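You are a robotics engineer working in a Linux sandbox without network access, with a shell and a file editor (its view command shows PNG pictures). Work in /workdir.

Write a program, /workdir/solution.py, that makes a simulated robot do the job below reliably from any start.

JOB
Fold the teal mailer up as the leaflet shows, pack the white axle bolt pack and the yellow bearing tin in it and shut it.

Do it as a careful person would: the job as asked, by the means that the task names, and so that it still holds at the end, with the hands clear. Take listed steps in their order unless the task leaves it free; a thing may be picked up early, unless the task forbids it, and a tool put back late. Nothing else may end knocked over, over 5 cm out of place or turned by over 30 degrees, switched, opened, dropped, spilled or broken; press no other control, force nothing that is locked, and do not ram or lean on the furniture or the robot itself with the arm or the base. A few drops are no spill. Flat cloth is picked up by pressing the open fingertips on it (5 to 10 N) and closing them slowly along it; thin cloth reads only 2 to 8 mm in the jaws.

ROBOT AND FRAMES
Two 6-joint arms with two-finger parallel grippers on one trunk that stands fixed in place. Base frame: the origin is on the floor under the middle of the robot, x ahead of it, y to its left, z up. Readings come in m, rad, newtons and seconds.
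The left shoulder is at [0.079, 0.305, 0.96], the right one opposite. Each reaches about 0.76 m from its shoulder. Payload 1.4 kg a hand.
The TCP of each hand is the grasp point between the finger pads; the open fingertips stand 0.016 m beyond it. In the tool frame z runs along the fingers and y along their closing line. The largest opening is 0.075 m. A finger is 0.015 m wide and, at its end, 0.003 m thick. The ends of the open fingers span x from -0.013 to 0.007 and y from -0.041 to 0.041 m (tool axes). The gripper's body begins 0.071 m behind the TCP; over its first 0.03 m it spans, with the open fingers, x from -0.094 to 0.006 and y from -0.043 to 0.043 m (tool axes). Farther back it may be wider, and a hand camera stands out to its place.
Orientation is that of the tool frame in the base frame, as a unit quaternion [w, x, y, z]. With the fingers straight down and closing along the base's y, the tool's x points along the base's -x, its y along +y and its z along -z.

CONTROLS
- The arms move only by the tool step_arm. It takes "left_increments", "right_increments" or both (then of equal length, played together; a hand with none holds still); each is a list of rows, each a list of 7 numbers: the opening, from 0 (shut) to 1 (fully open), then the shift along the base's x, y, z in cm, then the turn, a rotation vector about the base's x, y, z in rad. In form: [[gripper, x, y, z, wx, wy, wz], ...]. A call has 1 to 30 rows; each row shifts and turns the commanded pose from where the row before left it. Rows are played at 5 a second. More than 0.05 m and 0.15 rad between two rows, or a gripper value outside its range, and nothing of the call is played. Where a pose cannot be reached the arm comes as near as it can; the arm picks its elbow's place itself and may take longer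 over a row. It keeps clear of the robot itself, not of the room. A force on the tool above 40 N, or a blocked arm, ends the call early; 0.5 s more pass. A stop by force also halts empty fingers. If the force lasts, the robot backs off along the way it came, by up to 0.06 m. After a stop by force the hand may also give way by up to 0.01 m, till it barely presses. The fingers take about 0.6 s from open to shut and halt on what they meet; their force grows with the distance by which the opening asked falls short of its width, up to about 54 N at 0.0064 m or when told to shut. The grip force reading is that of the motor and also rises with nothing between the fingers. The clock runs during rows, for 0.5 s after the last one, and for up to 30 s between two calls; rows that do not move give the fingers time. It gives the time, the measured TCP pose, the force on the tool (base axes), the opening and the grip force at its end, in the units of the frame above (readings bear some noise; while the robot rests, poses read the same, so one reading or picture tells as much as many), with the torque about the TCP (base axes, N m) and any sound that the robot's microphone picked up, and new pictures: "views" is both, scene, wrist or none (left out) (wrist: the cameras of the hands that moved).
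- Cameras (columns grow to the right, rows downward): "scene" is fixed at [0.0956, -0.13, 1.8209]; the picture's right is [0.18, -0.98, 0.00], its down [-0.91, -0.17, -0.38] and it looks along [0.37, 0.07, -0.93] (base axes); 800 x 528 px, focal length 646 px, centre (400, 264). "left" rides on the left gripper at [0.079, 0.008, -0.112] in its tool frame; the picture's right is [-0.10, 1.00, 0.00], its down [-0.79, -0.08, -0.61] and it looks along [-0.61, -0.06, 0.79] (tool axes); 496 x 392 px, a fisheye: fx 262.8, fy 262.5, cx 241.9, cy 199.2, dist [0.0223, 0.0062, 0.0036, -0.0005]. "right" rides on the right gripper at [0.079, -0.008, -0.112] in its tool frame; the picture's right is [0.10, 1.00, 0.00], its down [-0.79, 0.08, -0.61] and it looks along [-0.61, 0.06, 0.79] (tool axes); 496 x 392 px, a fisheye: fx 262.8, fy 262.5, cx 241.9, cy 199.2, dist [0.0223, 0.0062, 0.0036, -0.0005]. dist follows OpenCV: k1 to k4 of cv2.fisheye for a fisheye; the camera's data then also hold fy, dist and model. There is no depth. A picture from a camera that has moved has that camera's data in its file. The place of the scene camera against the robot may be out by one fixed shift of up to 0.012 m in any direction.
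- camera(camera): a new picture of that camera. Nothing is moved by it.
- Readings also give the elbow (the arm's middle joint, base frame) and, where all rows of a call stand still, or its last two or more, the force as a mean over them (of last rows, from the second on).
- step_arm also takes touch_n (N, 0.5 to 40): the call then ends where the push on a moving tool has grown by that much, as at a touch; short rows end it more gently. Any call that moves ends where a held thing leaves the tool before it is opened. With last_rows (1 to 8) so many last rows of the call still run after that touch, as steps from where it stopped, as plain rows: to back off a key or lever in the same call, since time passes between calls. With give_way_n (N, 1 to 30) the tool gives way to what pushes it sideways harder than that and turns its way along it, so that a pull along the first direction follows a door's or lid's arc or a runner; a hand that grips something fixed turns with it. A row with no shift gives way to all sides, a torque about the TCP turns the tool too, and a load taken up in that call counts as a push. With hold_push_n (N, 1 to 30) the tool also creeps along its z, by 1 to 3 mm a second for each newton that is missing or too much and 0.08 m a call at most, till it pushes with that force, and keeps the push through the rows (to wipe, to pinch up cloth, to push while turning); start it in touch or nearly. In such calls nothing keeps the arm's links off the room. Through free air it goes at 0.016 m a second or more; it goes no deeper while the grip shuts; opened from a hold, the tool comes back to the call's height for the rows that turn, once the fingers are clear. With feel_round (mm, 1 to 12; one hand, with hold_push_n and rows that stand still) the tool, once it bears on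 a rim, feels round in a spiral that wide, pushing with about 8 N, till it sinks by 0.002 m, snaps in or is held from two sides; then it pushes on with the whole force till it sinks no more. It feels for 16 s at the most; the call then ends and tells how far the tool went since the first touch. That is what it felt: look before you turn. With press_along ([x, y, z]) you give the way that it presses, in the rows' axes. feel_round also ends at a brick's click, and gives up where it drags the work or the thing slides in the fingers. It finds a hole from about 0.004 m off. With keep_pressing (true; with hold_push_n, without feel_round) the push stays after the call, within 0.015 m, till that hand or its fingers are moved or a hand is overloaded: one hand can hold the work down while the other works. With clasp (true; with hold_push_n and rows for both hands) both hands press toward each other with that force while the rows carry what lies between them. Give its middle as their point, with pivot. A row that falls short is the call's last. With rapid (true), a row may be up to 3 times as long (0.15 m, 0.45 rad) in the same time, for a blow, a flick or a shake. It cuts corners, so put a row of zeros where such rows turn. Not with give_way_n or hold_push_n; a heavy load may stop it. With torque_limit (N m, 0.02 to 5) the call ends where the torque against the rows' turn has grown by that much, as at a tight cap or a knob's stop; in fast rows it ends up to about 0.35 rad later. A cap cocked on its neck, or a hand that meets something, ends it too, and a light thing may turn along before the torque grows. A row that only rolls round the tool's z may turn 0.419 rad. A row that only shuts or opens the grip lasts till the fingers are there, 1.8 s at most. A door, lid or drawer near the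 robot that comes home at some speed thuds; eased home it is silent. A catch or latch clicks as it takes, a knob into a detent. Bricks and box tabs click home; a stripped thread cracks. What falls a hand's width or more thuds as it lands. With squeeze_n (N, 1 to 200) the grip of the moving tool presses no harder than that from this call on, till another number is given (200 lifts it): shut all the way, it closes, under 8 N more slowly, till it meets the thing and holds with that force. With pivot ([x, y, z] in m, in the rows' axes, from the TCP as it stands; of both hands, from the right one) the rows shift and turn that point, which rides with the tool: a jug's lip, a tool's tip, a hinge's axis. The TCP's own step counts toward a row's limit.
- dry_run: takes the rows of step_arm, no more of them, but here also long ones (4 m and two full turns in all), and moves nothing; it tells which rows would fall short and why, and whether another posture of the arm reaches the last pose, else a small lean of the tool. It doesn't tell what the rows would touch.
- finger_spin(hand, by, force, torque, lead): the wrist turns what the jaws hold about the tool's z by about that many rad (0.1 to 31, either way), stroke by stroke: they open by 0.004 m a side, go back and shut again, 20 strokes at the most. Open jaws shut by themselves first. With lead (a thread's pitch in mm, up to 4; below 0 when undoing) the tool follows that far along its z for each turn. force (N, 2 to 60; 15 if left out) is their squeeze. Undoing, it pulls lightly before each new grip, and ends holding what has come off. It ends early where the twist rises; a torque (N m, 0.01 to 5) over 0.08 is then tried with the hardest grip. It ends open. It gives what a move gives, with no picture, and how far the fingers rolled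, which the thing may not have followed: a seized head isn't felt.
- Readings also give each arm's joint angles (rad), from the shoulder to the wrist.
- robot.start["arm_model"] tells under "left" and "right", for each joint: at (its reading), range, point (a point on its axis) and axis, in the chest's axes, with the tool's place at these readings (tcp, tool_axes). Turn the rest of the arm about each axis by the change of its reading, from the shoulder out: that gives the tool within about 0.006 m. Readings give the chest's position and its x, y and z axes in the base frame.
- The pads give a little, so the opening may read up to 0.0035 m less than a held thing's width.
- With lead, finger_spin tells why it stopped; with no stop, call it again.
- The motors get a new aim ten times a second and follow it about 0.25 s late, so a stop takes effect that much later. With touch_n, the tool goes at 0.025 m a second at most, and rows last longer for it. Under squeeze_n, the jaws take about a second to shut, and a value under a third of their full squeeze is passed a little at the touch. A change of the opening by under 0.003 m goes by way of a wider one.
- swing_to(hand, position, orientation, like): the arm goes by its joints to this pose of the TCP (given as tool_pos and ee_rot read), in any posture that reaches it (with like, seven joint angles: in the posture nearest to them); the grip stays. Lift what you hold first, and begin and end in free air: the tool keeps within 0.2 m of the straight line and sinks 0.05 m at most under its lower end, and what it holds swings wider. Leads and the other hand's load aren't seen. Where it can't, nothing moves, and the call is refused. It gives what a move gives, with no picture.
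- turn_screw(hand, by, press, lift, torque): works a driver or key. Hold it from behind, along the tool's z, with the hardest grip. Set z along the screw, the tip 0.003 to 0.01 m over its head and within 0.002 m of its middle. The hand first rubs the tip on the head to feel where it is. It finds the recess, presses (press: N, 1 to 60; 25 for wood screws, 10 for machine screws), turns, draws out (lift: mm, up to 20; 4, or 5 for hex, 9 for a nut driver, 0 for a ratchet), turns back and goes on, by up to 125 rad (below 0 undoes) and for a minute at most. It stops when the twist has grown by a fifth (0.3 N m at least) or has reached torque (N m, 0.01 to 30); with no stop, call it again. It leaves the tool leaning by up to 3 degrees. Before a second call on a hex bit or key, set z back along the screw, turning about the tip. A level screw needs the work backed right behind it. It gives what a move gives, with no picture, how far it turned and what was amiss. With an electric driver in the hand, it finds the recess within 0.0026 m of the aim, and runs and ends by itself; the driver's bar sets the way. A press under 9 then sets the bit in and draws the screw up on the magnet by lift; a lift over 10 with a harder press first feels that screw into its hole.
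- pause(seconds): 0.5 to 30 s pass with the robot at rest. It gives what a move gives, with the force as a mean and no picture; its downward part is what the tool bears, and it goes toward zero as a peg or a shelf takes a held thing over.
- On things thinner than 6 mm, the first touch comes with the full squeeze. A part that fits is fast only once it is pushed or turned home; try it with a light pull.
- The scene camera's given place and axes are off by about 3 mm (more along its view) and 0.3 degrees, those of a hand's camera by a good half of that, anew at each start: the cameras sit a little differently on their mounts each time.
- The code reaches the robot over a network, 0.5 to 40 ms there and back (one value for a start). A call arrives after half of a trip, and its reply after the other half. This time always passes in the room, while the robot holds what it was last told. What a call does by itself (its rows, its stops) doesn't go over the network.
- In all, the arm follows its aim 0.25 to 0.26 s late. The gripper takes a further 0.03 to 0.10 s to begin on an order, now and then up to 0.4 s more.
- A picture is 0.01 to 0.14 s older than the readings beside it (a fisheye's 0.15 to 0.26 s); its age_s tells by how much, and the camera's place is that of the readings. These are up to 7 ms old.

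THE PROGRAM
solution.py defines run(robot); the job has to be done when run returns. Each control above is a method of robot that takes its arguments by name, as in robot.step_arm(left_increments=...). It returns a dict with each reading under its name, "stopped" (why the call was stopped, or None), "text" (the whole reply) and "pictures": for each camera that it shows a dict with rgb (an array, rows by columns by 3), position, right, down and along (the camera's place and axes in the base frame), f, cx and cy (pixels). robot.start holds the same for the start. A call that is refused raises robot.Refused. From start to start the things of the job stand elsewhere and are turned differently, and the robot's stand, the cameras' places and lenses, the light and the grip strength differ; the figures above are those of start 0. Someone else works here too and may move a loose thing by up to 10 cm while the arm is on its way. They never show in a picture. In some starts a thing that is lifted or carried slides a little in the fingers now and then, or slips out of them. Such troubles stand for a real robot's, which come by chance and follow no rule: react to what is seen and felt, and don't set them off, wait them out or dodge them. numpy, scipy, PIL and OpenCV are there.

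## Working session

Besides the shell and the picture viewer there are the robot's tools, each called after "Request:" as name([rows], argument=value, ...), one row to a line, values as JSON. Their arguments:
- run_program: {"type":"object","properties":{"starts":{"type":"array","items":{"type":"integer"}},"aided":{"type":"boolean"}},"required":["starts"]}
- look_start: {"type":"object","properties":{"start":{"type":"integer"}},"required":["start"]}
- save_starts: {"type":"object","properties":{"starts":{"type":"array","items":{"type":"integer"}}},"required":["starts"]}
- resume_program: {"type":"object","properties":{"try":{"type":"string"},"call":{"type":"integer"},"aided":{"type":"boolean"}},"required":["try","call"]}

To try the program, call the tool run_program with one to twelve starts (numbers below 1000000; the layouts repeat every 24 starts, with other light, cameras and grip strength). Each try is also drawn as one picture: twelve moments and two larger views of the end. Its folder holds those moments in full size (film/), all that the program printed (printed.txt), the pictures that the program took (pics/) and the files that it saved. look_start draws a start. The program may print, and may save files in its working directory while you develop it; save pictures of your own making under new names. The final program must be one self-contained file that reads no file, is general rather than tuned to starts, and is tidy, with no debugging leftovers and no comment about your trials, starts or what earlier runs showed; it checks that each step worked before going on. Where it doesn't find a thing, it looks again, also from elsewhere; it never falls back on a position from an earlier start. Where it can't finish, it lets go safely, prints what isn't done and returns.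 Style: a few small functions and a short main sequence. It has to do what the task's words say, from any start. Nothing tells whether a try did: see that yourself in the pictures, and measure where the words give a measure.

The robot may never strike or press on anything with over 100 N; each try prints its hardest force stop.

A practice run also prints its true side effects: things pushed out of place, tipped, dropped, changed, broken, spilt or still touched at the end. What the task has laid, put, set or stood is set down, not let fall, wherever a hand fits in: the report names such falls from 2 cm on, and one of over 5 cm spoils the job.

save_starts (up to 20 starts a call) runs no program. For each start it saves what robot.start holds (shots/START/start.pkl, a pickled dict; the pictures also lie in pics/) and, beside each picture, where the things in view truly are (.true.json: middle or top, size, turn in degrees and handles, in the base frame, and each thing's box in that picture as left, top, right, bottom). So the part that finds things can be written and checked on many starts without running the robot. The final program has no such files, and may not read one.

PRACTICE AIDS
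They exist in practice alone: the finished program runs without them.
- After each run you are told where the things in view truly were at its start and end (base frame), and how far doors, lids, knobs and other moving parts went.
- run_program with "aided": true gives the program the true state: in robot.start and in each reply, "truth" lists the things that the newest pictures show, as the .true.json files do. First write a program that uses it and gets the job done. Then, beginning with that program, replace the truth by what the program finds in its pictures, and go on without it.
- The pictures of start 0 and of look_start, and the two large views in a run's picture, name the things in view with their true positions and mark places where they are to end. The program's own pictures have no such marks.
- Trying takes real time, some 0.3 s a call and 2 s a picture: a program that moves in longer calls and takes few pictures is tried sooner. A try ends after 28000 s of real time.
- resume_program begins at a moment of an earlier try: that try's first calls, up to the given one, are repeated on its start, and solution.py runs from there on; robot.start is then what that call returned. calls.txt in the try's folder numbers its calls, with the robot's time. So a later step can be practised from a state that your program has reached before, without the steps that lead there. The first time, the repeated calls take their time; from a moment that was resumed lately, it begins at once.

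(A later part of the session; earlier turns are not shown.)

View /tmp/ends_067.png

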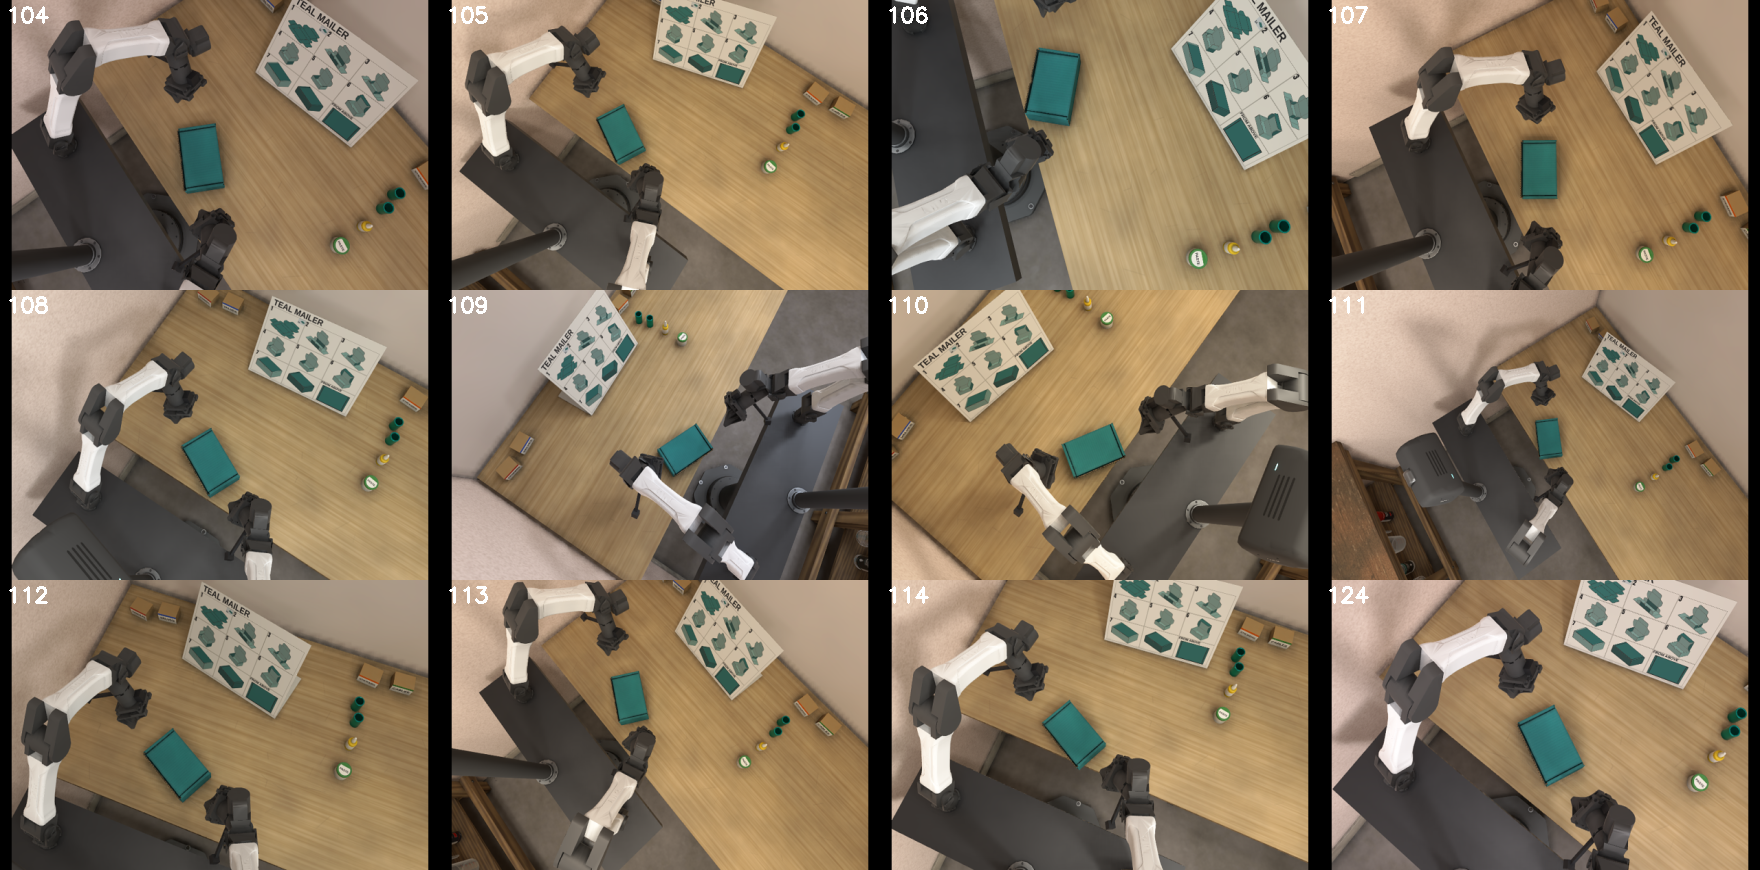

